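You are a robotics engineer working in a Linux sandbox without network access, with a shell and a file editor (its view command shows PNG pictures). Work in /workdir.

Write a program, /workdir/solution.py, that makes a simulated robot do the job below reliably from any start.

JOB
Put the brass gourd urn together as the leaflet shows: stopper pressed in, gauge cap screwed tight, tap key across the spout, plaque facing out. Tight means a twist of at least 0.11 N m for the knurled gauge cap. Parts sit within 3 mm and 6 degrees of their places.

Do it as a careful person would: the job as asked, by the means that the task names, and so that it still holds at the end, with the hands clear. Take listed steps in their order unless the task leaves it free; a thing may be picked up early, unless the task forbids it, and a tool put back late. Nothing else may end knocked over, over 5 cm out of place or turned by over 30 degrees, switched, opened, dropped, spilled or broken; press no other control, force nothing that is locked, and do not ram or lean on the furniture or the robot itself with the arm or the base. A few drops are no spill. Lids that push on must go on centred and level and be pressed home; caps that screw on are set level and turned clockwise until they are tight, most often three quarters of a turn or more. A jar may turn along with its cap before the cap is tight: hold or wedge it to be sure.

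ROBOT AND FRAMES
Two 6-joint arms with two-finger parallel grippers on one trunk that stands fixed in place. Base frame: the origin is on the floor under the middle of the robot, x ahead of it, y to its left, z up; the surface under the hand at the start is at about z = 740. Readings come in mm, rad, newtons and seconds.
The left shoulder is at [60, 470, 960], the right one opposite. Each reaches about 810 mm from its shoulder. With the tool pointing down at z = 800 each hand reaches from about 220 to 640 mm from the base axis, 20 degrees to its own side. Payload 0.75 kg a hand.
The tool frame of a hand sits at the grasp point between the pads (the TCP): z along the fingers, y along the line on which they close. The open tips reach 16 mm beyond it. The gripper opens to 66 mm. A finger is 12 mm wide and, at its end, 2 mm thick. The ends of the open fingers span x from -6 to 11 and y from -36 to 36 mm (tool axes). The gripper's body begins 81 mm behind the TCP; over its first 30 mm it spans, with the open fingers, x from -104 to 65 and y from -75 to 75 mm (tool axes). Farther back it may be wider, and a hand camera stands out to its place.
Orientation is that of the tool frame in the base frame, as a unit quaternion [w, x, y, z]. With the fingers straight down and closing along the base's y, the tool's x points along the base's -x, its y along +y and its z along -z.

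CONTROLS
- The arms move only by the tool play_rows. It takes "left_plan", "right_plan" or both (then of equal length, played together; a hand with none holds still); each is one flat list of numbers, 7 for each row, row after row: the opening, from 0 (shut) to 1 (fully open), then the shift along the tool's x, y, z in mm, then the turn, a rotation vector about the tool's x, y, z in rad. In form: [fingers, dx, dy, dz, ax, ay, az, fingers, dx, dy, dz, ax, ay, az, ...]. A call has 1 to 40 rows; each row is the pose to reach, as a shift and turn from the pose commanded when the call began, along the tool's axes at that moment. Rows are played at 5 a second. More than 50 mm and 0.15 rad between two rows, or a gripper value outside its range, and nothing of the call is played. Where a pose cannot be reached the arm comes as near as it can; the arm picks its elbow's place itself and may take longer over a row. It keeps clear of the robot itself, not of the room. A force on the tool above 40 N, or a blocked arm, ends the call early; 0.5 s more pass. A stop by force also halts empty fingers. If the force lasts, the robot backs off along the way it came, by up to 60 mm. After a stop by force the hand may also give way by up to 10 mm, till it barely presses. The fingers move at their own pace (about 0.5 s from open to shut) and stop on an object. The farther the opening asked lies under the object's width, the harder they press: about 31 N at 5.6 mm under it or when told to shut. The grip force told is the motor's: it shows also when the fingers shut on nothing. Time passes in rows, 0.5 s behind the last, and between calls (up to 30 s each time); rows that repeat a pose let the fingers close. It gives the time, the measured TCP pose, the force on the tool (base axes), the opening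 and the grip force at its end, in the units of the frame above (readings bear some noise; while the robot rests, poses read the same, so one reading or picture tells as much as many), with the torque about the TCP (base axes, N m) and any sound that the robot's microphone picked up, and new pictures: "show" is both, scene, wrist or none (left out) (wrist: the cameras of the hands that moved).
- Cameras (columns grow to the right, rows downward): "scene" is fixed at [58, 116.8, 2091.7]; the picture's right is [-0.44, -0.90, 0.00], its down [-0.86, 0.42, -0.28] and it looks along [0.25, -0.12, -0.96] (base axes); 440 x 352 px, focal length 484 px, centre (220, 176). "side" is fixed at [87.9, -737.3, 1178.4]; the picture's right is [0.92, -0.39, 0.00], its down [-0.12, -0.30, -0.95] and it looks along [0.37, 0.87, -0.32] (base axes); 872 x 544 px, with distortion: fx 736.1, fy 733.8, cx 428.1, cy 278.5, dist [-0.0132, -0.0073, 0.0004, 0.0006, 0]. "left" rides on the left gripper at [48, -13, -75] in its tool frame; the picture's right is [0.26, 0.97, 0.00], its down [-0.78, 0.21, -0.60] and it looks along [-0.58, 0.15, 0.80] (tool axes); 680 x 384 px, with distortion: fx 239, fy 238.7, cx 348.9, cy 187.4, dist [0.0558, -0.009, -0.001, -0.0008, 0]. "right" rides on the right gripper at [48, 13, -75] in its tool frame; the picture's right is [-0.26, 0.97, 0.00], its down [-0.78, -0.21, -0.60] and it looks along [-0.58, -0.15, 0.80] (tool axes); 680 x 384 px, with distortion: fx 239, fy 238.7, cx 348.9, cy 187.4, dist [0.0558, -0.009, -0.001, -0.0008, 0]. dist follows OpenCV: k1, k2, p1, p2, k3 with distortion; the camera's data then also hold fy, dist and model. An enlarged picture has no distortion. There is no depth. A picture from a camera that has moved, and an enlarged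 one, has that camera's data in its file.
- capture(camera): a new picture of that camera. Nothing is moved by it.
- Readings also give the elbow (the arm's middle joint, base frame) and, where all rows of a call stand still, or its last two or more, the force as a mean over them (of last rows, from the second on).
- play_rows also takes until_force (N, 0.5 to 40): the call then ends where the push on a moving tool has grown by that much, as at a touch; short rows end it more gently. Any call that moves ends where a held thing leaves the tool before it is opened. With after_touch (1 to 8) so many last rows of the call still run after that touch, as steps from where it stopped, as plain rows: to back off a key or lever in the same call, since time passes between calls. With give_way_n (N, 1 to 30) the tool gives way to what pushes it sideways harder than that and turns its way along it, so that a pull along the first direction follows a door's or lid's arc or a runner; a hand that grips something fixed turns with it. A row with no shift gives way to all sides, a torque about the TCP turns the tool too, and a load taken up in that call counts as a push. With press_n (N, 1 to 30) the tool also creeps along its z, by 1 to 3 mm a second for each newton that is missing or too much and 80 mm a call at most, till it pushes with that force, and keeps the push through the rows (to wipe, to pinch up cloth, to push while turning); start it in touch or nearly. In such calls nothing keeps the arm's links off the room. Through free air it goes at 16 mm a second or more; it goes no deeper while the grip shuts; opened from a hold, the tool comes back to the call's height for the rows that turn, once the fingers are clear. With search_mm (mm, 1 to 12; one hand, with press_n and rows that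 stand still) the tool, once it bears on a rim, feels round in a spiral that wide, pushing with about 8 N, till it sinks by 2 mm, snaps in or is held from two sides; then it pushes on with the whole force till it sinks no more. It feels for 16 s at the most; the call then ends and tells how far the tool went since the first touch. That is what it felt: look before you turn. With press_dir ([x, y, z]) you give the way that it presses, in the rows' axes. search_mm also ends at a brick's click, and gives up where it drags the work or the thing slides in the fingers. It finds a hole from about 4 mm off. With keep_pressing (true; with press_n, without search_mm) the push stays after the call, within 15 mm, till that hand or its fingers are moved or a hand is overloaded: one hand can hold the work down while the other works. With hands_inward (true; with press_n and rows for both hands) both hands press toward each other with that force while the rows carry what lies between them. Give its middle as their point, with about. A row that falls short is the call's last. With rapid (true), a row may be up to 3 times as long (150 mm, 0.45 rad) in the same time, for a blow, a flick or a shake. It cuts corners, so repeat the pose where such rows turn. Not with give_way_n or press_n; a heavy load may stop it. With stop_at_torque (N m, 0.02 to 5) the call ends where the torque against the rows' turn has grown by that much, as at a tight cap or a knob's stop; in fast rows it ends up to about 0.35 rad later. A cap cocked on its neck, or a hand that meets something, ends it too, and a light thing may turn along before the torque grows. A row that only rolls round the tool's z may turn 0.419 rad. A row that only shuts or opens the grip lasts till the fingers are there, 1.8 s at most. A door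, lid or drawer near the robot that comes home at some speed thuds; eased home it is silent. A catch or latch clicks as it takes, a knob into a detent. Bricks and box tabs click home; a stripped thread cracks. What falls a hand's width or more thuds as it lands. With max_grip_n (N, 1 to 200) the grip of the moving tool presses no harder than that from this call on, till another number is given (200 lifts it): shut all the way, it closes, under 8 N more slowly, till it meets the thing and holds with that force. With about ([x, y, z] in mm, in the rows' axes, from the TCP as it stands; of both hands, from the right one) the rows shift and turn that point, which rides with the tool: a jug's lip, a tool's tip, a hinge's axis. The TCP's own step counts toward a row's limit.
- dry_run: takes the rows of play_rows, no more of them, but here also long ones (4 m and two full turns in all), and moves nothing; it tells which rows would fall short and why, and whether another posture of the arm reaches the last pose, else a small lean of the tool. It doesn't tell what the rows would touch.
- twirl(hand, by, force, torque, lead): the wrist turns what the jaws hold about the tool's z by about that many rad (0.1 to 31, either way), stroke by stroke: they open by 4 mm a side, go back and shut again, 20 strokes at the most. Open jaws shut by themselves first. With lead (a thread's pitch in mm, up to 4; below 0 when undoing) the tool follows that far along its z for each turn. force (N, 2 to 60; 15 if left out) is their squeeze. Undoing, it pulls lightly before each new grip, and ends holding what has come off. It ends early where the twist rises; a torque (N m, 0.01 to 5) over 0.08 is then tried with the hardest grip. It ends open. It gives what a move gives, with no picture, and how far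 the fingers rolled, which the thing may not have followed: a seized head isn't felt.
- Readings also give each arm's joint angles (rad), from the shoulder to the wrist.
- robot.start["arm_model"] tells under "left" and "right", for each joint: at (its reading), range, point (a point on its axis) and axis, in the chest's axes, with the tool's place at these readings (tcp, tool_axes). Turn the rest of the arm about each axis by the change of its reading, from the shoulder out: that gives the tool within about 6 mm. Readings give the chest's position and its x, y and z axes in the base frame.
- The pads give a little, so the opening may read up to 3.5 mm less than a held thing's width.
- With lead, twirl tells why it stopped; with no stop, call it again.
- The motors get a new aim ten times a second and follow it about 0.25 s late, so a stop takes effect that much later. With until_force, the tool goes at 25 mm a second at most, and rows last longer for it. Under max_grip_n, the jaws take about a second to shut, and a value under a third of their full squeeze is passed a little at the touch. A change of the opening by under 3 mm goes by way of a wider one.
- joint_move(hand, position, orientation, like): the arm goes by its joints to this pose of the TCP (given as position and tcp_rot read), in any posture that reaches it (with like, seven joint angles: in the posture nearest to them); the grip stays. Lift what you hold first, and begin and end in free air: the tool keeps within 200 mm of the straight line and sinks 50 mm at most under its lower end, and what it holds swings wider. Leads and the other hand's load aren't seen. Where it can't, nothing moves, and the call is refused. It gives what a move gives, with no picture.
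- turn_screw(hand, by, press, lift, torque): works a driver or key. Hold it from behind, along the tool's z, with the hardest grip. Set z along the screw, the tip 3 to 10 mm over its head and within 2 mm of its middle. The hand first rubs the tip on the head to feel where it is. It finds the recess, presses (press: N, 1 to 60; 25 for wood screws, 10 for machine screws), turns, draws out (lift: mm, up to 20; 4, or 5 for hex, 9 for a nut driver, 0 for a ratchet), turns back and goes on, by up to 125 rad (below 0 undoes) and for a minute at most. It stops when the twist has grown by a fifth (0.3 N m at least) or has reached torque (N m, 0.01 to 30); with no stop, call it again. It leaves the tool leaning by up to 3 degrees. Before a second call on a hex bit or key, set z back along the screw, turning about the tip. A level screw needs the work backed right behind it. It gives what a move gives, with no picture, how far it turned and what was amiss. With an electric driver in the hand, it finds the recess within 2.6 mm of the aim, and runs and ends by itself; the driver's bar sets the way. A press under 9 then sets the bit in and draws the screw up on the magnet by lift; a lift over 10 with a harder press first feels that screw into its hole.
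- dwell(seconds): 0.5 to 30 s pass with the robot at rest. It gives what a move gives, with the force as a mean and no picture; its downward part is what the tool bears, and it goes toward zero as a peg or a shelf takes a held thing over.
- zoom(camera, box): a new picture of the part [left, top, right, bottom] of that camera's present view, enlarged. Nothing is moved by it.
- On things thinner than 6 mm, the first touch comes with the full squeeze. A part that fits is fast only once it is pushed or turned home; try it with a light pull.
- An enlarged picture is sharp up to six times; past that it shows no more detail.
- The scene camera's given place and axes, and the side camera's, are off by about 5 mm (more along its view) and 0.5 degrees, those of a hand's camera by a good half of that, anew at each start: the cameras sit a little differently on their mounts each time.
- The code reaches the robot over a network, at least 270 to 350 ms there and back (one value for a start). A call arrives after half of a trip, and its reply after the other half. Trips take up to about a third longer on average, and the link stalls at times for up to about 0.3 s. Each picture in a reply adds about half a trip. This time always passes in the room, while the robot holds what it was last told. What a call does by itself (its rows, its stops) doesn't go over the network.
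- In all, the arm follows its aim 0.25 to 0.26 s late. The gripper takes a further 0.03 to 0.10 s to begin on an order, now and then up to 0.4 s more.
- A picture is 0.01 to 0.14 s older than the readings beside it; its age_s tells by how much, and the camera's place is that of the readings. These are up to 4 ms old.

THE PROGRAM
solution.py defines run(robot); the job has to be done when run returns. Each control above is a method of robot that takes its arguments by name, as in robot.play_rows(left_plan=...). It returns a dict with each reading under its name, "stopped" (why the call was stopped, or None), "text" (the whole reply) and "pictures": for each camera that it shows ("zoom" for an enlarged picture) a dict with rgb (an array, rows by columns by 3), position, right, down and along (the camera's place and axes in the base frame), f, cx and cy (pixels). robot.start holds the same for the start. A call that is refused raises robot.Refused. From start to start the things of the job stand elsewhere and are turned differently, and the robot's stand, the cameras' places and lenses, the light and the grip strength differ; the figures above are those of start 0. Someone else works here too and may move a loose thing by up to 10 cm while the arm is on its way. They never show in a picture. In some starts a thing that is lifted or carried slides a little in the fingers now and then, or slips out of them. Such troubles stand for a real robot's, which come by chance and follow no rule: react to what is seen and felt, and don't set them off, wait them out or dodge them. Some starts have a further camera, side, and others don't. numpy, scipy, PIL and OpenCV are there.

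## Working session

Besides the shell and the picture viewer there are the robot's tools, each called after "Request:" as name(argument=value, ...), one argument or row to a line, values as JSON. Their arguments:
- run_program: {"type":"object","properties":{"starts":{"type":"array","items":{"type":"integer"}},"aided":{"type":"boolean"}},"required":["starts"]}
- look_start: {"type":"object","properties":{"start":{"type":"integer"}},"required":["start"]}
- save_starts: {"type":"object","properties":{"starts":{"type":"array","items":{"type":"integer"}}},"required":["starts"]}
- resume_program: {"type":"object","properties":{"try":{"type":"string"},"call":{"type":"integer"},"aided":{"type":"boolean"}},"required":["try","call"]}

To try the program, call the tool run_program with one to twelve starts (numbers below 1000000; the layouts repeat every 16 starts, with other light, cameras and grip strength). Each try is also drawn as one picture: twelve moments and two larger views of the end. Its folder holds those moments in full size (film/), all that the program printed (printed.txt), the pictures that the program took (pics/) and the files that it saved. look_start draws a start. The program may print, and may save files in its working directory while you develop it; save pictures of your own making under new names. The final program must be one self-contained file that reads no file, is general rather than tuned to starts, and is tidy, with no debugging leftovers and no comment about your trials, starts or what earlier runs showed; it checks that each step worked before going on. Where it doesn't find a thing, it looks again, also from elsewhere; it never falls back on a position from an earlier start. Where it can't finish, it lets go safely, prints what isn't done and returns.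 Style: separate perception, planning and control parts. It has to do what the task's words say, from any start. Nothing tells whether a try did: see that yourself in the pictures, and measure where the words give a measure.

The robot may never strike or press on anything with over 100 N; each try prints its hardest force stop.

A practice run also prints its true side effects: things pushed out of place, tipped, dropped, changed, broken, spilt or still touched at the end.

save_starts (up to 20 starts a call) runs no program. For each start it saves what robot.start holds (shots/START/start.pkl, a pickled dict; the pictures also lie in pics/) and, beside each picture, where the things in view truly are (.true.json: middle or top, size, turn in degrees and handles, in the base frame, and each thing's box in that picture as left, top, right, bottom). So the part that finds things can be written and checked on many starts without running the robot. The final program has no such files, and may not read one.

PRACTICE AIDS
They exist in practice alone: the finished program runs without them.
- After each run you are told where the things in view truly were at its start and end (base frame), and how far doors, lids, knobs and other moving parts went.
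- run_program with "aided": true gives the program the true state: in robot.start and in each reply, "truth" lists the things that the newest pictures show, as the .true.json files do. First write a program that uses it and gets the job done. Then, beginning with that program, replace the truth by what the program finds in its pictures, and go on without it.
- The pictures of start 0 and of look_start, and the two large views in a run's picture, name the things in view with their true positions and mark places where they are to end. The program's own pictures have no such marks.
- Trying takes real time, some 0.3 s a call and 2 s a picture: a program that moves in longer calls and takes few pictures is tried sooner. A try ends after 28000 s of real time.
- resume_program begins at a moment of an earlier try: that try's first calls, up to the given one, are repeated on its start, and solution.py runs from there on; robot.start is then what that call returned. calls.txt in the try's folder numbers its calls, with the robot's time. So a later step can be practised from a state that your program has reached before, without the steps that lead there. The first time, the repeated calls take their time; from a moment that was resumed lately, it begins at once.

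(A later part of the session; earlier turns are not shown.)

```bash
cd /workdir && cat src/c_kinematics.py src/d_belief.py src/e_vision.py
```

```text
# ======================================================================
# Kinematics of one arm
# ======================================================================

UPPER_ARM, FOREARM, HAND_LENGTH = np.array([60.0, 0, 300]), 300.0, 199.7
TOOL_AXES = np.array([[0, 0, 1.0], [0, 1, 0], [-1, 0, 0]])
LOW_LIMIT = np.array([-2.9, -1.7, 0.15, -2.9, 0.22, -2.95])
HIGH_LIMIT = np.array([2.9, 1.21, 2.9, 2.9, 1.8, 2.95])


def tool_pose(point, bearing, tilt):
    """The tool with its pads at `point`, leaning by `tilt` from straight down toward `bearing`.
    The jaws close level, and the camera is on the lower side."""
    R = rot_z(bearing) @ rot_y(np.pi / 2 - tilt) @ TOOL_AXES
    return pose(R, point) @ shift(*-PAD)


class Kinematics:
    def __init__(self, shoulder):
        self.shoulder = np.asarray(shoulder, float)

    def chain(self, q):
        """The tool's pose, and each joint's axis and place."""
        base = rot_z(q[0])
        elbow = self.shoulder + base @ rot_y(q[1]) @ UPPER_ARM
        forearm = base @ rot_y(q[1] + q[2] - np.pi / 2)
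        wrist = elbow + FOREARM * forearm[:, 0]
        hand = forearm @ rot_x(q[3]) @ rot_y(q[4])
        axes = np.array([UP, base[:, 1], base[:, 1], forearm[:, 0], hand[:, 1], hand[:, 0]])
        places = np.array([self.shoulder, self.shoulder, elbow, wrist, wrist, wrist])
        return pose(hand @ rot_x(q[5]) @ TOOL_AXES, wrist + HAND_LENGTH * hand[:, 0]), axes, places

    def tool(self, q):
        return self.chain(q)[0]

    def twists(self, q):
        """6 x 6: the twist that each joint gives."""
        _, axes, places = self.chain(q)
        return np.vstack([np.cross(places, axes).T, axes.T])

    def refine(self, q, T, sigma):
        """Corrects rounded joint readings by a reading T of the tool's pose, good to `sigma`."""
        here = self.tool(q)
        J = adjoint(inverse(here)) @ self.twists(q) / sigma[:, None]
        return q + np.linalg.solve(J.T @ J + np.eye(6) / 1e-3 ** 2, J.T @ (to_six(inverse(here) @ T) / sigma))

    def weight_torques(self, q, load=0.0):
        """The torque (N m) with which gravity turns each joint."""
        T, axes, places = self.chain(q)
        masses = ((0.8, 2, 0.3 * places[1] + 0.7 * places[2]), (0.75, 4, 0.5 * (places[2] + places[3])),
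                  (0.7, 6, apply(T, (-10, 0, -130))), (load, 6, T[:3, 3]))
        torques = np.zeros(6)
        for mass, joints, centre in masses:
            torques[:joints] -= 9.81e-3 * mass * np.cross(axes, centre - places)[:joints, 2]
        return torques

    def solve(self, T, slack=0.0):
        """Joint angles for the pose, elbow up; None beyond the working range widened by `slack`."""
        hand = T[:3, :3] @ TOOL_AXES.T
        x, y, z = T[:3, 3] - HAND_LENGTH * hand[:, 0] - self.shoulder
        upper, out = np.linalg.norm(UPPER_ARM), np.hypot(x, y)
        span = np.hypot(out, z)
        if not 100 < span < upper + FOREARM - 0.5:
            return None
        slope = np.arctan2(out, z) - np.arccos((upper ** 2 + span ** 2 - FOREARM ** 2) / (2 * upper * span))
        pitch = np.arctan2(upper * np.cos(slope) - z, out - upper * np.sin(slope))
        waist, shoulder = np.arctan2(y, x), slope - np.arctan2(UPPER_ARM[0], UPPER_ARM[2])
        M = (rot_z(waist) @ rot_y(pitch)).T @ hand
        q = np.array([waist, shoulder, pitch + np.pi / 2 - shoulder, np.arctan2(M[1, 0], -M[2, 0]),
                      np.arccos(np.clip(M[0, 0], -1, 1)), np.arctan2(M[0, 1], M[0, 2])])
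        strained = span > upper + FOREARM - 18 + 100 * slack
        return None if strained or np.any(q < LOW_LIMIT - slack) or np.any(q > HIGH_LIMIT + slack) else q
# ======================================================================
# Perception I: one joint estimate of all poses and of the arms' and cameras' errors
# ======================================================================


class Belief:
    """Kalman filter over the small errors of every frame."""

    def __init__(self):
        self.cov = np.zeros((0, 0))
        self.frames = []

    def enrol(self, frame, sigma):
        size = len(self.cov)
        self.cov = np.pad(self.cov, (0, len(sigma)))
        self.cov[size:, size:] = np.diag(np.square(sigma))
        self.frames.append(frame)
        return slice(size, len(self.cov))

    def relation(self, camera, thing):
        """The thing's pose in the camera's axes, and how it depends on the errors."""
        return inverse(camera.pose) @ thing.pose, adjoint(inverse(thing.pose)) @ (thing.jacobian() - camera.jacobian())

    def observe(self, camera, thing, seen, info, pull):
        """Takes in a measured relation: quadratic cost with `info` and `pull` about the pose `seen`."""
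        applied = np.zeros(len(self.cov))
        for _ in range(3):
            now, J = self.relation(camera, thing)
            gain = self.cov @ J.T @ np.linalg.inv(np.eye(6) + info @ J @ self.cov @ J.T)
            total = gain @ (pull - info @ (to_six(inverse(seen) @ now) - J @ applied))
            for frame in self.frames:
                frame.correct((total - applied)[frame.span])
            applied = total
        self.cov -= gain @ info @ J @ self.cov
        self.cov = (self.cov + self.cov.T) / 2


def sigmas(level, height, tilt, turn):
    return np.array([level, level, height, tilt * DEG, tilt * DEG, turn * DEG])


class Frame:
    """A pose held relative to a parent frame (None: the robot's base)."""

    def __init__(self, belief, parent, local, sigma):
        self.belief, self.parent, self.local = belief, parent, local
        self.span = belief.enrol(self, sigma)

    @property
    def pose(self):
        return self.local if self.parent is None else self.parent.pose @ self.local

    def jacobian(self):
        J = np.zeros((6, len(self.belief.cov))) if self.parent is None else self.parent.jacobian()
        J[:, self.span] += adjoint(self.pose)
        return J

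    def correct(self, error):
        self.local = self.local @ from_six(error)

    def doubt(self, sigma, about=None):
        """Covariance, in the frame's axes, of a move given in the axes of the pose `about`."""
        A = np.eye(6) if about is None else adjoint(inverse(self.pose) @ about)
        return A @ np.diag(np.square(sigma)) @ A.T

    def loosen(self, cov):
        self.belief.cov[self.span, self.span] += cov

    def put(self, parent, T, sigma, about=None):
        """Starts afresh at the base-frame pose T."""
        self.parent, self.local = parent, inverse(parent.pose) @ T
        self.belief.cov[self.span, :] = self.belief.cov[:, self.span] = 0
        self.loosen(self.doubt(sigma, about))

    def hand_to(self, parent):
        """Changes the parent and keeps all that is known."""
        T, F = self.pose, np.eye(len(self.belief.cov))
        F[self.span] = adjoint(inverse(T)) @ (self.jacobian() - parent.jacobian())
        self.belief.cov = F @ self.belief.cov @ F.T
        self.parent, self.local = parent, inverse(parent.pose) @ T


class Thing(Frame):
    """`mishap` is the covariance of a shift that it may suffer unseen where it now is; `odds` are its log odds."""

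    def __init__(self, belief, name):
        super().__init__(belief, None, np.eye(4), np.zeros(6))
        self.name, self.shape = name, SHAPES[name]
        self.known, self.doubts, self.mishap, self.odds = False, 0, None, 0.0

    def cloud(self):
        return apply(self.pose, self.shape.cloud)

    def turn_round(self):
        """Takes its back for its front."""
        signs = np.array([-1, -1, 1, -1, -1, 1])
        self.local, self.mishap = self.local @ spin(np.pi), self.mishap * np.outer(signs, signs)
        self.belief.cov[self.span, :] *= signs[:, None]
        self.belief.cov[:, self.span] *= signs


class Hand:
    """Where a gripper truly is: the joint readings, plus joint offsets, bending under weight
    and a remainder that changes as the arm moves on."""

    REMAINDER = np.array([0.9, 0.9, 0.9, 0.25 * DEG, 0.25 * DEG, 0.25 * DEG])

    def __init__(self, belief, name, kinematics, q):
        self.belief, self.name, self.kinematics = belief, name, kinematics
        self.side = 1 if name == "left" else -1
        self.errors = np.zeros(18)
        self.span = belief.enrol(self, np.concatenate([
            np.array([1.5, 1.5, 1.5, 2.5, 2.5, 2.5, 0, 0.2, 0.4, 1.5, 1.0, 0]) * DEG, self.REMAINDER]))
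        self.opening, self.load = FULL_OPENING, 0.0
        self.camera = self.held = self.grip = None
        self.q = self.q_looked = q
        self.correct(0)

    def bent(self, q):
        return q + self.errors[:6] + self.errors[6:12] * self.kinematics.weight_torques(q, self.load)

    def pose_at(self, q):
        return self.kinematics.tool(self.bent(q)) @ from_six(self.errors[12:])

    def joints_for(self, T, slack=0.0):
        """The joint readings at which the tool is truly at T."""
        q = self.kinematics.solve(T @ inverse(from_six(self.errors[12:])), slack)
        return None if q is None else 2 * q - self.bent(q)

    def read(self, q):
        self.q = q
        self.pose = self.pose_at(q)

    def correct(self, error):
        self.errors += error
        self.read(self.q)

    def jacobian(self):
        twists = self.kinematics.twists(self.bent(self.q))
        J = np.zeros((6, len(self.belief.cov)))
        J[:, self.span] = np.hstack([twists, twists * self.kinematics.weight_torques(self.q, self.load),
                                     adjoint(self.pose)])
        return J

    def age(self):
        """Lets the remainder fade by the way that the arm has gone since the last picture."""
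        way = np.linalg.norm((self.q - self.q_looked) * (1, 1, 1, 0.5, 0.5, 0.3))
        kept = np.exp(-(way / 0.6) ** 2 - 0.015 * (way > 0.002))
        last, cov = slice(self.span.stop - 6, self.span.stop), self.belief.cov
        cov[last, :] *= kept
        cov[:, last] *= kept
        cov[last, last] += np.diag((1 - kept ** 2) * self.REMAINDER ** 2)
        self.errors[12:] *= kept
        self.q_looked = self.q
        self.read(self.q)

    def strain(self, amount=1.5):
        """Allows for a contact force, come or gone, that bends the arm unseen."""
        last = slice(self.span.stop - 6, self.span.stop)
        self.belief.cov[last, last] += np.diag((amount * self.REMAINDER) ** 2)

    def pieces(self, opening=None):
        """The gripper's shapes with their places in the tool's axes."""
        half = (self.opening if opening is None else opening) / 2
        return ([(FINGERS[side], shift(0, side * half, 0)) for side in (1, -1)]
                + [(shape, np.eye(4)) for shape in PALM + [LENS[self.side]]])

    def links(self, q=None):
        """Shoulder, elbow and wrist."""
        return self.kinematics.chain(self.bent(self.q if q is None else q))[2][1:4]

    def limbs(self):
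        shoulder, elbow, wrist = self.links()
        return Shape([rod(shoulder, elbow, 45), rod(elbow, wrist, 40)], step=200)
# ======================================================================
# Perception II: matching a shape's edges to a picture
# ======================================================================

BINS = 8
EDGE_ERROR, EDGE_RUN = 0.2, 20.0    # an edge may show this far off its model, alike over this length


def camera_pose(picture):
    u, _, vt = np.linalg.svd(np.column_stack([picture["right"], picture["down"], picture["along"]]))
    return pose(u @ vt, picture["position"])


def root(cov):
    values, vectors = np.linalg.eigh(cov)
    return vectors * np.sqrt(np.maximum(values, 0))


class View:
    """An undistorted picture, with the frame of the camera that took it."""

    def __init__(self, picture, camera):
        self.camera, self.focal = camera, float(picture["f"])
        self.centre = np.array([picture["cx"], picture["cy"]]) - 0.5
        self.rgb = picture["rgb"]
        self.size = np.array(self.rgb.shape[1::-1])
        self.lab = cv2.GaussianBlur(cv2.cvtColor(self.rgb.astype(np.float32) / 255, cv2.COLOR_RGB2Lab), (0, 0), 0.8)
        self.maps = {}

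    def project(self, points):
        return points[..., :2] / np.maximum(points[..., 2:], 1) * self.focal + self.centre

    def inside(self, pixels, border=4):
        return np.all((pixels > border) & (pixels < self.size - 1 - border), -1)

    def sample(self, image, pixels):
        pixels = np.asarray(pixels, np.float32)
        return cv2.remap(image, pixels[..., 0], pixels[..., 1], cv2.INTER_LINEAR, borderMode=cv2.BORDER_REPLICATE)

    @cached_property
    def tints(self):
        """Masks of what is brass-coloured, dark and colourful, judged against the table's grey."""
        rgb = cv2.GaussianBlur(self.rgb, (0, 0), 1.2).astype(np.float32) + 4
        few = rgb[::6, ::6].reshape(-1, 3)
        few = few[np.ptp(few, axis=1) < 0.25 * few.max(1)]
        grey = np.median(few[few.sum(1) >= np.percentile(few.sum(1), 70)], 0)
        red, green, blue = cv2.split(rgb / grey.astype(np.float32))
        high, low = np.maximum(red, np.maximum(green, blue)), np.minimum(red, np.minimum(green, blue))
        colourful = (low < 0.62 * high) & (high > 0.3)
        return {"brass": (blue < 0.62 * green) & (green > 0.6 * red) & (green < 1.05 * red), "dark": green < 0.6,
                "colourful": colourful, "plain": ~colourful}

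    @cached_property
    def gaps(self):
        """For each of some directions: how far each pixel lies from an edge that runs that way."""
        smooth = cv2.GaussianBlur(self.lab, (0, 0), 0.8)
        gx, gy = cv2.Sobel(smooth, -1, 1, 0, scale=1 / 8), cv2.Sobel(smooth, -1, 0, 1, scale=1 / 8)
        xx, xy, yy = (cv2.transform(a * b, np.ones((1, 3))) for a, b in ((gx, gx), (gx, gy), (gy, gy)))
        angle, strength = 0.5 * np.arctan2(2 * xy, xx - yy), np.sqrt(xx + yy)
        floor = 100 * max(0.5, 2.5 * np.median(strength[::4, ::4]))
        edges = cv2.Canny(*((100 * strength * f(angle)).astype(np.int16) for f in (np.cos, np.sin)),
                          floor, 1.8 * floor, L2gradient=True) > 0
        gaps = []
        for k in range(BINS):
            others = np.ones(edges.shape, np.uint8)
            others[edges] = np.abs(wrap(angle[edges] - k * np.pi / BINS, np.pi)) > 21 * DEG
            gaps.append(np.minimum(4 * cv2.distanceTransform(others, cv2.DIST_L2, 3), 255).astype(np.uint8))
        return gaps

    def closeness(self, tolerance):
        """Per direction and pixel: how much nearer an edge is than is usual round there."""
        level = round(3 * np.log2(tolerance))
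        if level not in self.maps:
            width = 2 ** (level / 3)
            table = np.round(127 * np.exp(-0.5 * (np.arange(256) / 4 / width) ** 2)).astype(np.uint8)
            near = [cv2.LUT(gap, table) for gap in self.gaps]
            usual = [cv2.blur(n, (int(10 * width) + 15,) * 2) for n in near]
            self.maps = {level: np.array([n.astype(np.int8) - (0.7 * u).astype(np.int8) for n, u in zip(near, usual)])}
            self.maps[level][:, [0, -1]] = self.maps[level][:, :, [0, -1]] = 0
        return self.maps[level]

    def rate(self, columns, rows, normals, tolerance):
        """Rates placings of an outline: one line of columns and rows for each."""
        width, height = self.size
        bins = np.round(np.arctan2(normals[:, 1], normals[:, 0]) * BINS / np.pi).astype(np.int32) % BINS
        cell = np.clip(rows + 0.5, 0, height - 1).astype(np.int32) + bins * np.int32(height)
        cell = cell * np.int32(width) + np.clip(columns + 0.5, 0, width - 1).astype(np.int32)
        return self.closeness(tolerance).ravel()[cell].mean(1, dtype=np.float32) / 127

    def peaks(self, pixels, normals, reach):
        """The strongest edges across each sample: their offsets and how much each is to be trusted."""
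        steps = np.arange(-reach - 2, reach + 3.0)
        across = pixels[:, None] + steps[:, None] * normals[:, None]
        tangent = (normals @ [[0, 1], [-1, 0]])[:, None]
        profile = sum(self.sample(self.lab, across + k * tangent) for k in range(-2, 3)) / 5
        slope = np.linalg.norm(profile[:, 2:] - profile[:, :-2], axis=2) / 2
        before, here, after = slope[:, :-2], slope[:, 1:-1], slope[:, 2:]
        strength = np.where((here > before) & (here >= after), here, 0)
        offset = steps[2:-2] + 0.5 * (before - after) / np.minimum(before - 2 * here + after, -1e-6)
        best = np.argsort(-strength, 1)[:, :4]
        offset, strength = np.take_along_axis(offset, best, 1), np.take_along_axis(strength, best, 1)
        return offset, np.clip((strength - 0.4) / 1.6, 0, 1) ** 0.7 * (strength / (strength[:, :1] + 1e-6)) ** 0.3


def uncovered(points, covers):
    """Which points (camera's axes) are not behind one of the covers, given as (shape, pose)."""
    free, ways = np.ones(len(points), bool), unit(points)
    for shape, T in covers:
        centre = apply(T, shape.centre)
        near = np.flatnonzero(free & (centre @ centre - (ways @ centre) ** 2 < shape.radius ** 2))
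        if len(near):
            back = inverse(T)
            free[near] = first_hits(shape.solids, back[:3, 3], apply(back, points[near]))[0] > 0.998
    return free


class Outline:
    """The edges that a view should show of a shape at the pose T (camera's axes)."""

    def __init__(self, view, shape, T, covers=(), samples=400):
        eye = inverse(T)[:3, 3]
        scale = max(apply(T, shape.centre)[2], 50) / view.focal
        step = np.clip(15 * shape.radius / samples, 4 * scale, 12 * scale + 1500 / samples)
        found = []
        for solid in shape.solids:
            where, rim = solid.pick(eye, step)
            found.append((solid.place(*where), *solid.directions(*where), rim))
        points, tangents, outward, rim = map(np.concatenate, zip(*found))
        seen = apply(T, points)
        keep = np.flatnonzero((seen[:, 2] > 25) & view.inside(view.project(seen)) & shape.shows(points, rim))
        keep = keep[first_hits(shape.solids, eye, points[keep] + 0.25 * outward[keep])[0] > 0.9995]
        keep = keep[uncovered(apply(T, points[keep] + 0.25 * outward[keep]), covers)]
        self.points, self.seen, self.count = points[keep], seen[keep], len(keep)
        self.pixels = view.project(self.seen)
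        self.length, self.extent = self.count * step, self.count * step / scale
        self.worth = 1 / (1 + EDGE_RUN / step * (EDGE_ERROR / scale / 1.2) ** 2)
        lens = np.concatenate([np.tile(np.eye(2), (self.count, 1, 1)), -self.seen[:, :2, None] / self.seen[:, 2:, None]], 2)
        lens = lens @ T[:3, :3] * (view.focal / self.seen[:, 2, None, None])
        self.normals = unit(np.einsum("nij,nj->ni", lens, tangents[keep])) @ [[0, -1], [1, 0]]
        self.motion = np.concatenate([lens, np.cross(self.points[:, None], lens)], 2)
        self.across = np.einsum("ni,nij->nj", self.normals, self.motion)
        self.swell = rim[keep] * np.sign(np.sum(self.across[:, :3] * outward[keep], 1)) * np.hypot(0.25, 0.1 / scale)

    def some(self, count):
        return np.linspace(0, self.count - 1, min(count, self.count)).astype(int)


def distinct_best(scores, places, apart, count):
    """The numbers of the best scores whose places lie apart."""
    scores, best = scores.copy(), []
    while len(best) < count and scores.max() > (0.6 * best[0][0] if best else 0):
        best.append((scores.max(), scores.argmax()))
        scores[np.linalg.norm(places - places[best[-1][1]], axis=1) < apart] = 0
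    return [number for _, number in best]


def likely_moves(view, outline, cov, budget=60000):
    """Tries a grid of moves within the covariance: the best few, and the grid's tolerance in pixels."""
    L, some = root(cov), outline.some(110)
    _, sizes, modes = np.linalg.svd(outline.across @ L / np.sqrt(outline.count), full_matrices=False)
    tolerance = 1.3
    while np.prod(2 * np.round(3 * sizes / tolerance) + 1) > budget:
        tolerance *= 1.15
    counts = np.round(3 * sizes / tolerance)
    grid = np.stack(np.meshgrid(*(np.arange(-n, n + 1) for n in counts)), -1).reshape(-1, 6) * tolerance
    unlikely = np.sum((grid / np.maximum(sizes, tolerance / 2)) ** 2, 1)
    grid, unlikely = grid[unlikely < 13], unlikely[unlikely < 13]
    moves = (grid / np.maximum(sizes, 1e-6) @ modes @ L.T).astype(np.float32)
    columns, rows = (moves @ outline.motion[some, k].T.astype(np.float32) + outline.pixels[some, k].astype(np.float32)
                     for k in (0, 1))
    scores = view.rate(columns, rows, outline.normals[some], tolerance) - 0.003 * unlikely
    return moves[distinct_best(scores, grid, 2.5 * tolerance, 3)].astype(float), tolerance


class Match:
    """Draws a shape from the pose `start` onto the picture's edges, held by the covariance about `expected`."""

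    def __init__(self, view, shape, start, expected, cov, covers, tolerance):
        self.pose, self.support, self.moved = start, 0.0, False
        prior = np.eye(7)
        prior[:6, :6] = np.linalg.inv(cov + np.diag(sigmas(0.02, 0.02, 0.02, 0.02) ** 2))
        for reach, fine in ((int(2.5 * tolerance) + 3, 1.5), (4, 0.9)):
            self.outline = outline = Outline(view, shape, self.pose, covers)
            if outline.count < 15:
                return
            offsets, trust = view.peaks(outline.pixels, outline.normals, reach)
            J, move = np.column_stack([outline.across, outline.swell]), np.zeros(7)
            drawn = prior @ np.append(to_six(inverse(self.pose) @ expected), 0)
            for width in np.geomspace(max(reach / 2.5, fine), fine, 6):
                weights = trust * np.exp(-0.5 * ((offsets - (J @ move)[:, None]) / width) ** 2)
                best = np.arange(outline.count), weights.argmax(1)
                weighted = J.T * weights[best] / max(width, 1.2) ** 2
                info, pull = weighted @ J, weighted @ offsets[best]
                move = np.linalg.solve(info + prior, pull + drawn)
            self.anchor, self.pose = self.pose, self.pose @ from_six(move[:6])
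        self.weights, self.support = weights[best], float(weights[best].mean())
        share = info[:6, 6] / (info[6, 6] + 1)
        info, pull = info[:6, :6] - np.outer(share, info[6, :6]), pull[:6] - share * pull[6]
        damping = np.linalg.inv(np.eye(6) / outline.worth + info @ self.model_error(outline.points.mean(0)))
        self.info, self.pull = damping @ info, damping @ pull

    def model_error(self, middle):
        A = adjoint(shift(*middle))
        cov = A @ np.diag(sigmas(0.1, 0.1, 0.15, 0.15) ** 2) @ A.T
        sight = 0.002 * (middle - inverse(self.pose)[:3, 3])
        cov[:3, :3] += np.outer(sight, sight)
        return cov

    def plausibility(self, expected, cov):
        """Log likelihood of such a match, if the thing lay within the covariance about `expected`."""
        before, found = (to_six(inverse(self.anchor) @ T) for T in (expected, self.pose))
        gain = (found - before) @ (self.pull - self.info @ (found + before) / 2)
        slope, widened = self.pull - self.info @ before, np.eye(6) + self.info @ cov
        return 0.5 * (slope @ cov @ np.linalg.solve(widened, slope) - np.linalg.slogdet(widened)[1]) - gain


def best_match(view, shape, expected, cov, covers, mishap=None, odds=0.0):
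    """The most credible match: within the covariance, or widened by a mishap that has these log odds.
    None if the view shows too little of the shape."""
    outline = Outline(view, shape, expected, covers)
    if outline.count < 15 or outline.extent < 90:
        return None
    cases, matches = [(cov, 0.0)] + ([] if mishap is None else [(cov + mishap, odds)]), []
    for searched, _ in cases:
        if all(match.support < 0.85 for match in matches):
            moves, tolerance = likely_moves(view, outline, searched)
            for move in moves if len(moves) else np.zeros((1, 6)):
                apart = [outline.across @ (move - to_six(inverse(expected) @ match.pose)) for match in matches]
                if all(np.sqrt(np.mean(gap ** 2)) > tolerance for gap in apart):
                    matches.append(Match(view, shape, expected @ from_six(move), expected, searched, covers, tolerance))
    weight = min(outline.length / 6, 120)
    rated = [(weight * match.support + match.plausibility(expected, case[0]) + case[1], match, case is not cases[0])
             for match in matches if match.support > 0 for case in cases]
    if not rated:
        return matches[0]
    _, best, best.moved = max(rated, key=lambda entry: entry[0])
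    return best
```

```bash
cd /workdir && cat src/f_eyes.py
```

```text
# ======================================================================
# Perception III: taking pictures, finding things and keeping track of them
# ======================================================================

TABLE_AREA = (215, 720, -420, 480)
SEEN_SUPPORT, FOUND_SUPPORT = 0.42, 0.52
HOLDERS = {"rack": {"key": shift(0, 0, 4), "tube": shift(100, 0, 4)}, "stand": {"plaque": shift(0, 0, 4)}}
LOOKS = {       # in the order of the search: a point of each thing, and the tint that shows how far round it
    "leaflet": ((0, 0, 0), None, 0), "urn": ((0, 0, 80), "brass", 55), "dome": ((0, 0, 45), "brass", 38),
    "rack": ((50, 0, 21), "dark", 12), "stand": ((0, 0, 14), "dark", 12), "basket": ((0, 0, 30), "plain", 22),
    "disc": ((0, 0, 3), "plain", 22), "stem": ((0, 0, 10), "plain", 21), "stopper": ((0, 0, 15), "brass", 11),
    "cap": ((0, 0, 20), "brass", 10), "key": ((0, 0, 39), "dark", 3), "tube": ((0, 0, 45), None, 0),
    "plaque": ((0, 0, 22), "dark", 2)}


def read_joints(reply, name, kinematics):
    mirror = -1 if name == "left" else 1
    q = np.delete(reply[name + "_joint angles"], 2) * (mirror, 1, 1, mirror, 1, mirror)
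    return kinematics.refine(q, pose(kinematics.tool(q)[:3, :3], reply[name + "_position"]), sigmas(0.15, 0.15, 9, 9))


def levelled(T, height=TABLE_Z):
    return pose(rot_z(heading(T)), (T[0, 3], T[1, 3], height))


def table_grid(step, area=TABLE_AREA):
    x, y = np.meshgrid(np.arange(area[0], area[1], step), np.arange(area[2], area[3], step))
    return np.column_stack([x.ravel(), y.ravel(), np.full(x.size, TABLE_Z)])


def around(point, reach):
    return point[0] - reach, point[0] + reach, point[1] - reach, point[1] + reach


def sweep(view, shape, rest, places, turns, covers):
    """Tries the shape, resting as in `rest`, at all places and turns: the best few base-frame poses."""
    to_camera, rated = inverse(view.camera.pose), []
    distance = np.linalg.norm(apply(to_camera, places), axis=1).mean()
    tolerance = max(2.0 * view.focal / distance, 1.5)
    cells = np.unique((places - places.min(0)) // (0.13 * distance), axis=0, return_inverse=True)[1].ravel()
    for cell in range(cells.max() + 1):
        near = places[cells == cell]
        middle = near.mean(0)
        shifts = ((near - middle) @ to_camera[:3, :3].T).astype(np.float32)
        for turn in turns:
            outline = Outline(view, shape, to_camera @ pose(rot_z(turn), middle) @ rest, covers, samples=100)
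            if outline.count >= 15:
                some = outline.some(70)
                x, y, z = (shifts[:, k, None] + outline.seen[some, k].astype(np.float32) for k in range(3))
                z = view.focal / z
                scores = view.rate(x * z + float(view.centre[0]), y * z + float(view.centre[1]),
                                   outline.normals[some], tolerance)
                rated += [(scores[k], *near[k], turn) for k in np.argsort(-scores)[:12]]
    if not rated:
        return []
    rated = np.array(rated)
    apart = np.column_stack([rated[:, 1:3], 25 * np.cos(rated[:, 4]), 25 * np.sin(rated[:, 4])])
    return [pose(rot_z(rated[k, 4]), rated[k, 1:4]) @ rest for k in distinct_best(rated[:, 0], apart, 14, 5)]


class Eyes:
    """Keeps the belief about hands and things up to date from pictures."""

    def __init__(self, robot):
        self.robot, self.belief, start = robot, Belief(), robot.start
        self.table = Frame(self.belief, None, np.eye(4), np.zeros(6))
        self.things = {name: Thing(self.belief, name) for name in SHAPES}
        self.overhead = Frame(self.belief, None, camera_pose(start["pictures"]["scene"]), sigmas(5, 10, 0.5, 0.5))
        self.hands, self.mounts, self.clutter = {}, {}, np.zeros((0, 3))
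        self.ground = np.zeros((0, 2))      # places that are known to be on the table
        for name, side in (("left", 1), ("right", -1)):
            kinematics = Kinematics(np.add(start["chest position"], (60, 470 * side, 0)))
            hand = self.hands[name] = Hand(self.belief, name, kinematics, read_joints(start, name, kinematics))
            self.mounts[name] = inverse(hand.pose) @ camera_pose(start["pictures"][name])
            hand.camera = Frame(self.belief, hand, self.mounts[name], sigmas(2.6, 5, 0.3, 0.3))
        for holder, stowed in HOLDERS.items():
            for name, T in stowed.items():
                self.stow(self.things[name], self.things[holder], T)
        self.lettering = 0.0        # the evidence that the plaque's text is on the side it is taken to be on

    def known(self):
        return [thing for thing in self.things.values()
                if thing.known and (not isinstance(thing.parent, Thing) or thing.parent.known)]

    def covers(self, camera, without=()):
        """All that may hide something from the camera, in its axes."""
        found = [(thing.shape, thing.pose) for thing in self.known() if thing not in without]
        for hand in self.hands.values():
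            if hand.camera is camera:
                found += [(shape, hand.pose @ T) for shape, T in hand.pieces()[:2] if hand not in without]
            else:
                found += [(shape, hand.pose @ T) for shape, T in hand.pieces()] + [(hand.limbs(), np.eye(4))]
        back = inverse(camera.pose)
        return [(shape, back @ T) for shape, T in found]

    # ---------------------------------------------------------------- pictures

    def from_above(self, area=TABLE_AREA):
        """The scene camera's picture, four times enlarged where it shows the area."""
        whole = self.robot.capture(camera="scene")["pictures"]["scene"]
        view, (height, width) = View(whole, self.overhead), whole["rgb"].shape[:2]
        places = table_grid(20, (area[0] + 25, area[1] + 40, area[2] + 40, area[3] - 40))
        pixels = view.project(apply(inverse(self.overhead.pose), np.vstack([places, places + 150 * UP])))
        big = cv2.resize(whole["rgb"], None, fx=4, fy=4, interpolation=cv2.INTER_CUBIC).astype(np.float32)
        gains = [1.0]
        for column, row in np.unique(pixels[view.inside(pixels)] // (width / 4, height / 4), axis=0):
            box_ = [int(v) for v in np.array([column, row, column + 1, row + 1]) * (width, height, width, height) / 4]
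            tile = self.robot.zoom(camera="scene", box=box_)["pictures"]["zoom"]
            scale = 4 * whole["f"] / tile["f"]
            offset = 4 * np.array([whole["cx"], whole["cy"]]) - 0.5 - scale * (np.array([tile["cx"], tile["cy"]]) - 0.5)
            placed = cv2.warpAffine(tile["rgb"], np.column_stack([scale * np.eye(2), offset]), big.shape[1::-1],
                                    borderMode=cv2.BORDER_REPLICATE)
            part = slice(4 * box_[1], 4 * box_[3]), slice(4 * box_[0], 4 * box_[2])
            unclipped = np.maximum(big[part], placed[part]).max(2) < 250
            gains.append(big[part][unclipped].mean() / placed[part][unclipped].mean())
            big[part] = placed[part] * gains[-1]
        rgb = np.clip(big / max(gains) + 0.5, 0, 255).astype(np.uint8)
        return View({"rgb": rgb, **{key: 4 * whole[key] for key in ("f", "cx", "cy")}}, self.overhead)

    def from_hand(self, hand, points=None, margin=12):
        """A picture of the hand's camera, enlarged on the base-frame points."""
        lens = self.robot.start["pictures"][hand.name]
        size = np.array(lens["rgb"].shape[1::-1], float)
        low, high = np.zeros(2), size
        if points is not None:
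            seen = apply(inverse(hand.camera.pose), points)
            depth = np.maximum(seen[:, 2:], 40)
            pixels = np.clip(seen[:, :2] / depth * lens["f"] + (lens["cx"], lens["cy"]), 0, size)
            half = size * np.clip(((np.ptp(pixels, axis=0) / 2 + margin * lens["f"] / depth.mean()) / size).max(),
                                  max(0.11 * lens["f"] / depth.mean(), 0.1), 0.5)
            middle = np.clip((pixels.min(0) + pixels.max(0)) / 2, half, size - half)
            low, high = middle - half, middle + half
        picture = self.robot.zoom(camera=hand.name, box=[round(v) for v in (*low, *high)])["pictures"]["zoom"]
        read = camera_pose(picture) @ inverse(self.mounts[hand.name])
        hand.read(hand.kinematics.refine(hand.q, read, sigmas(0.1, 0.1, 0.05, 0.05)))
        hand.age()
        return View(picture, hand.camera)

    # ---------------------------------------------------------------- tracking

    def check(self, view, thing, needed=SEEN_SUPPORT):
        """Measures the thing in the view. True: seen; False: not where it should be; None: hidden."""
        expected, J = self.belief.relation(view.camera, thing)
        match = best_match(view, thing.shape, expected, J @ self.belief.cov @ J.T, self.covers(view.camera, [thing]),
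                           thing.mishap, thing.odds)
        if match is None or match.support < needed:
            return match and (False if match.outline.length > 2.5 * thing.shape.radius else None)
        if match.moved:
            thing.loosen(thing.mishap)
        self.belief.observe(view.camera, thing, match.anchor, match.info, match.pull)
        if thing.name == "plaque":
            self.read_plaque(view, thing, match.pose)
        return True

    def read_plaque(self, view, plaque, T):
        """Tells the plaque's lettered face (its -y) from its plain back, and turns its frame round if need be."""
        eye = inverse(T)[:3, 3] - (0, 0, 24)
        side, facing = np.sign(eye[1]), abs(unit(eye)[1])
        if view.focal * facing / np.linalg.norm(eye) < 0.8 or facing < 0.3:
            return
        x, z = np.meshgrid(np.arange(-18, 18.1, 0.5), np.arange(6, 38.1, 0.5))
        seen = apply(T, np.stack([x, np.full(x.shape, 3.5 * side), z], -1))
        pixels = view.project(seen)
        shown = view.inside(pixels) & uncovered(seen.reshape(-1, 3), self.covers(view.camera, [plaque])).reshape(x.shape)
        shown = cv2.erode(shown.astype(np.uint8), np.ones((7, 7), np.uint8)) > 0
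        if shown.mean() > 0.35:
            yellow = view.sample(view.lab, pixels) @ np.array([1, -0.5, 1], np.float32)
            strokes = cv2.morphologyEx(yellow, cv2.MORPH_TOPHAT, np.ones((9, 9), np.uint8))
            self.lettering -= side * np.clip(np.log(strokes[shown].mean() / 2.0 + 1e-3), -1, 1)
        if self.lettering < 0:
            self.lettering = -self.lettering
            plaque.turn_round()

    def look(self, hand, wanted=(), points=None):
        """Takes a picture with the hand and measures all that shows in it; tells how the wanted things fared."""
        view, outcome = self.from_hand(hand, points), {}
        if points is None and hand.held is None:
            self.check_fingers(view, hand)
        for thing in sorted(self.known(), key=lambda thing: -thing.shape.radius):
            if thing in wanted:
                outcome[thing] = self.check(view, thing)
            elif thing.name != "leaflet" and self.shows_well(view, thing):
                self.check(view, thing, needed=0.55)
        return [outcome.get(thing) for thing in wanted]

    def shows_well(self, view, thing):
        T = self.belief.relation(view.camera, thing)[0]
        return Outline(view, thing.shape, T, self.covers(view.camera, [thing]), samples=100).extent > 250

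    def check_fingers(self, view, hand):
        """Measures where the hand's camera sits, by the fingers in its picture."""
        expected, J = self.belief.relation(view.camera, hand)
        match = best_match(view, Jaws(hand.opening), expected, J @ self.belief.cov @ J.T, [])
        if match is None or match.support < 0.6:
            return False
        damping = np.linalg.inv(np.eye(6) + match.info @ np.diag(sigmas(0.4, 0.4, 0.4, 0.4) ** 2))
        self.belief.observe(view.camera, hand, match.anchor, damping @ match.info, damping @ match.pull)
        return True

    # ---------------------------------------------------------------- handling

    @staticmethod
    def gripped(thing, hand, grip):
        """Notes that the fingers have centred the thing between them and that it now rides with the hand."""
        thing.hand_to(hand)
        thing.doubts = 0
        thing.local[1, 3] -= apply(thing.local, (0, 0, grip.height))[1]
        pads = hand.pose @ shift(*PAD)
        thing.loosen(thing.doubt(np.array([0.8, 0.5, 0.8, 1.2 * DEG, 2 * DEG, 1.2 * DEG]), pads))
        thing.mishap = thing.doubt(np.array([1.5, 0.7, 1.5, 2.5 * DEG, 8 * DEG, 2.5 * DEG]), pads)
        thing.mishap, thing.odds = thing.mishap + thing.doubt(sigmas(0, 6, 0, 0)), -2.0
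        hand.held, hand.grip, hand.load = thing, grip, PARTS[thing.name].mass
        hand.read(hand.q)
        hand.strain(1.0)

    def released(self, hand, in_urn):
        """Notes that the held thing now stands in its seat or on the table."""
        thing = hand.held
        if in_urn:
            self.seat(thing, thing.pose)
        else:
            self.stand(thing, levelled(thing.pose), 2, 0 if thing.shape.round else 4)
        self.emptied(hand)

    def lost(self, hand):
        """Notes that the held thing has left the hand: for its seat if it was over it, else for the table."""
        thing, urn = hand.held, self.things["urn"]
        if np.linalg.norm((urn.pose @ PARTS[thing.name].seat - thing.pose)[:2, 3]) < 15:
            self.seat(thing, thing.pose)
            thing.doubts = 1
        else:
            self.mislaid(thing)
        self.emptied(hand)

    def mislaid(self, thing):
        self.stand(thing, levelled(thing.pose), 10, 10)
        thing.known = False

    def seat(self, thing, T, sure=True):
        """Notes that the part has come from the pose T to rest in its seat, or about there."""
        urn, part, turn = self.things["urn"], PARTS[thing.name], 0 if thing.shape.round else 2
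        seat = (urn.pose @ part.seat)[:3, 3]
        T = levelled(T, seat[2] + np.clip(T[2, 3] - seat[2], 0, part.proud))
        T[:2, 3] = seat[:2] + np.clip((T[:2, 3] - seat[:2]) / 2, -1, 1)
        thing.put(urn, T, sigmas(0.8, 0.8 + part.proud / 3, 1, turn))
        thing.mishap = thing.doubt(sigmas(2.5, 4, 4, 4 * turn) if sure else sigmas(3, part.mouths[-1].height / 2, 5, 8 * turn))
        thing.odds = -4.0

    @staticmethod
    def emptied(hand):
        hand.held, hand.load = None, 0.0
        hand.read(hand.q)
        hand.strain()

    def stand(self, thing, T, place, turn):
        """Notes that the thing rests on the table at T, good to so many mm and degrees."""
        level = pose(None, T[:3, 3])
        thing.put(self.table, T, sigmas(place, 0.3, 0.1, turn), about=level)
        thing.known, thing.doubts, thing.mishap = True, 0, thing.doubt(sigmas(4, 0, 0, 3 * (turn > 0)), about=level)
        thing.odds = -7.0 if thing.name == "urn" else -4.0

    def wrung(self, hand, turn):
        """Allows for a stroke that has lowered the cap and dragged the urn by about so many degrees."""
        urn, cap = self.things["urn"], self.things["cap"]
        urn.loosen(urn.doubt(sigmas(0.5 * turn, 0, 0, turn)))
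        cap.loosen(cap.doubt(sigmas(0.1, 0.3, 0.2, 0)))
        hand.strain(0.7)

    # ---------------------------------------------------------------- searching

    def free_places(self, view, name, area):
        """Places in view that are not taken and show the thing's tint."""
        (_, _, height), tint, radius = LOOKS[name]
        places = table_grid(3.0, area)
        seen = apply(inverse(view.camera.pose), places + height * UP)
        pixels = view.project(seen)
        keep = view.inside(pixels) & (seen[:, 2] > 60)
        if tint and keep.any():
            width = int(1.6 * radius * view.focal / np.median(seen[keep, 2])) + 1
            share = cv2.blur(view.tints[tint].astype(np.float32), (width, width))
            share = cv2.dilate(share, np.ones((int(12 * view.focal / np.median(seen[keep, 2])) + 1,) * 2))
            keep[keep] = share[tuple(pixels[keep].astype(int).T[::-1])] > (0.75 if radius > 20 else 0.4)
        keep[keep] = uncovered(seen[keep], self.covers(view.camera))
        for thing in self.known():
            local = apply(inverse(thing.pose), places[keep] + 10 * UP)
            behind = (local[:, 0] > 0) & (np.abs(local[:, 1]) < 210) & (thing.name == "leaflet")
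            keep[keep] = (thing.shape.distance(local, 7) > 6) & ~behind
        return places[keep]

    def find(self, view, name, area=TABLE_AREA):
        """Searches the table for the thing, and takes it into the belief if it shows."""
        thing = self.things[name]
        carried = [solid.moved(other.local) for other in self.things.values() if other.parent is thing and other.known
                   for solid in other.shape.solids]
        shape = Shape(thing.shape.solids + carried, step=8) if carried else thing.shape
        turns = [0.0] if shape.round else np.arange(0, 2 * np.pi, min(5 / shape.radius, 0.15))
        if name == "leaflet":
            area, turns = (560, 820, -200, 300), np.arange(-25, 26, 1.5) * DEG
        places, covers, rated = self.free_places(view, name, area), self.covers(view.camera), [(0, None, None)]
        last = thing.pose
        rest = shift(*LOOKS[name][0] * np.array([-1, -1, 0]))
        for T in sweep(view, shape, rest, places, turns, covers) if len(places) else ():
            thing.put(self.table, T, sigmas(3, 0.3, 0.1, 0 if shape.round else 3), about=pose(None, T[:3, 3]))
            expected, J = self.belief.relation(view.camera, thing)
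            match = best_match(view, shape, expected, J @ self.belief.cov @ J.T, covers)
            if match:
                shown = match.outline.count / Outline(view, shape, match.pose).count
                rated.append((match.support * min(shown + 0.2, 1), match, T))
        rating, match, T = max(rated, key=lambda entry: entry[0])
        if rating < FOUND_SUPPORT:
            thing.put(self.table, last, sigmas(10, 0.3, 0.1, 10))
            return False
        self.stand(thing, T, 40, 0 if shape.round else 20)
        self.belief.observe(view.camera, thing, match.anchor, match.info, match.pull)
        return True

    def find_again(self, view, name):
        """Searches first round the place where the thing was last seen, then all over."""
        last = self.things[name].pose[:3, 3]
        return bool(last.any()) and self.find(view, name, around(last, 135)) or self.find(view, name)

    @staticmethod
    def stow(thing, holder, T):
        """Notes that the thing stands loosely in a holder."""
        turn = {"key": 4, "plaque": 2}.get(thing.name, 0)
        thing.put(holder, T, sigmas(0.8, 0.4, 1.2, turn))
        thing.known, thing.mishap, thing.odds = True, thing.doubt(sigmas(1.5, 2, 2, 2 * turn)), -4.0

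    def note_clutter(self, view):
        """Takes colourful patches that belong to nothing known for low obstacles."""
        mask, back = view.tints["colourful"].astype(np.uint8), inverse(view.camera.pose)
        for thing in self.known():
            hull = cv2.convexHull(view.project(apply(back, thing.cloud())).astype(np.int32))
            cv2.polylines(cv2.fillConvexPoly(mask, hull, 0), [hull], True, 0, 15)
        mask = cv2.morphologyEx(mask, cv2.MORPH_OPEN, np.ones((5, 5), np.uint8))
        places = table_grid(5.0) + 12 * UP
        pixels = view.project(apply(back, places))
        keep = view.inside(pixels)
        self.clutter = places[keep][mask[tuple(pixels[keep].astype(int).T[::-1])] > 0]
        points = np.vstack([thing.cloud() for thing in self.known()])
        self.ground = np.vstack([self.ground, points[points[:, 2] < TABLE_Z + 8, :2][::5]])
```

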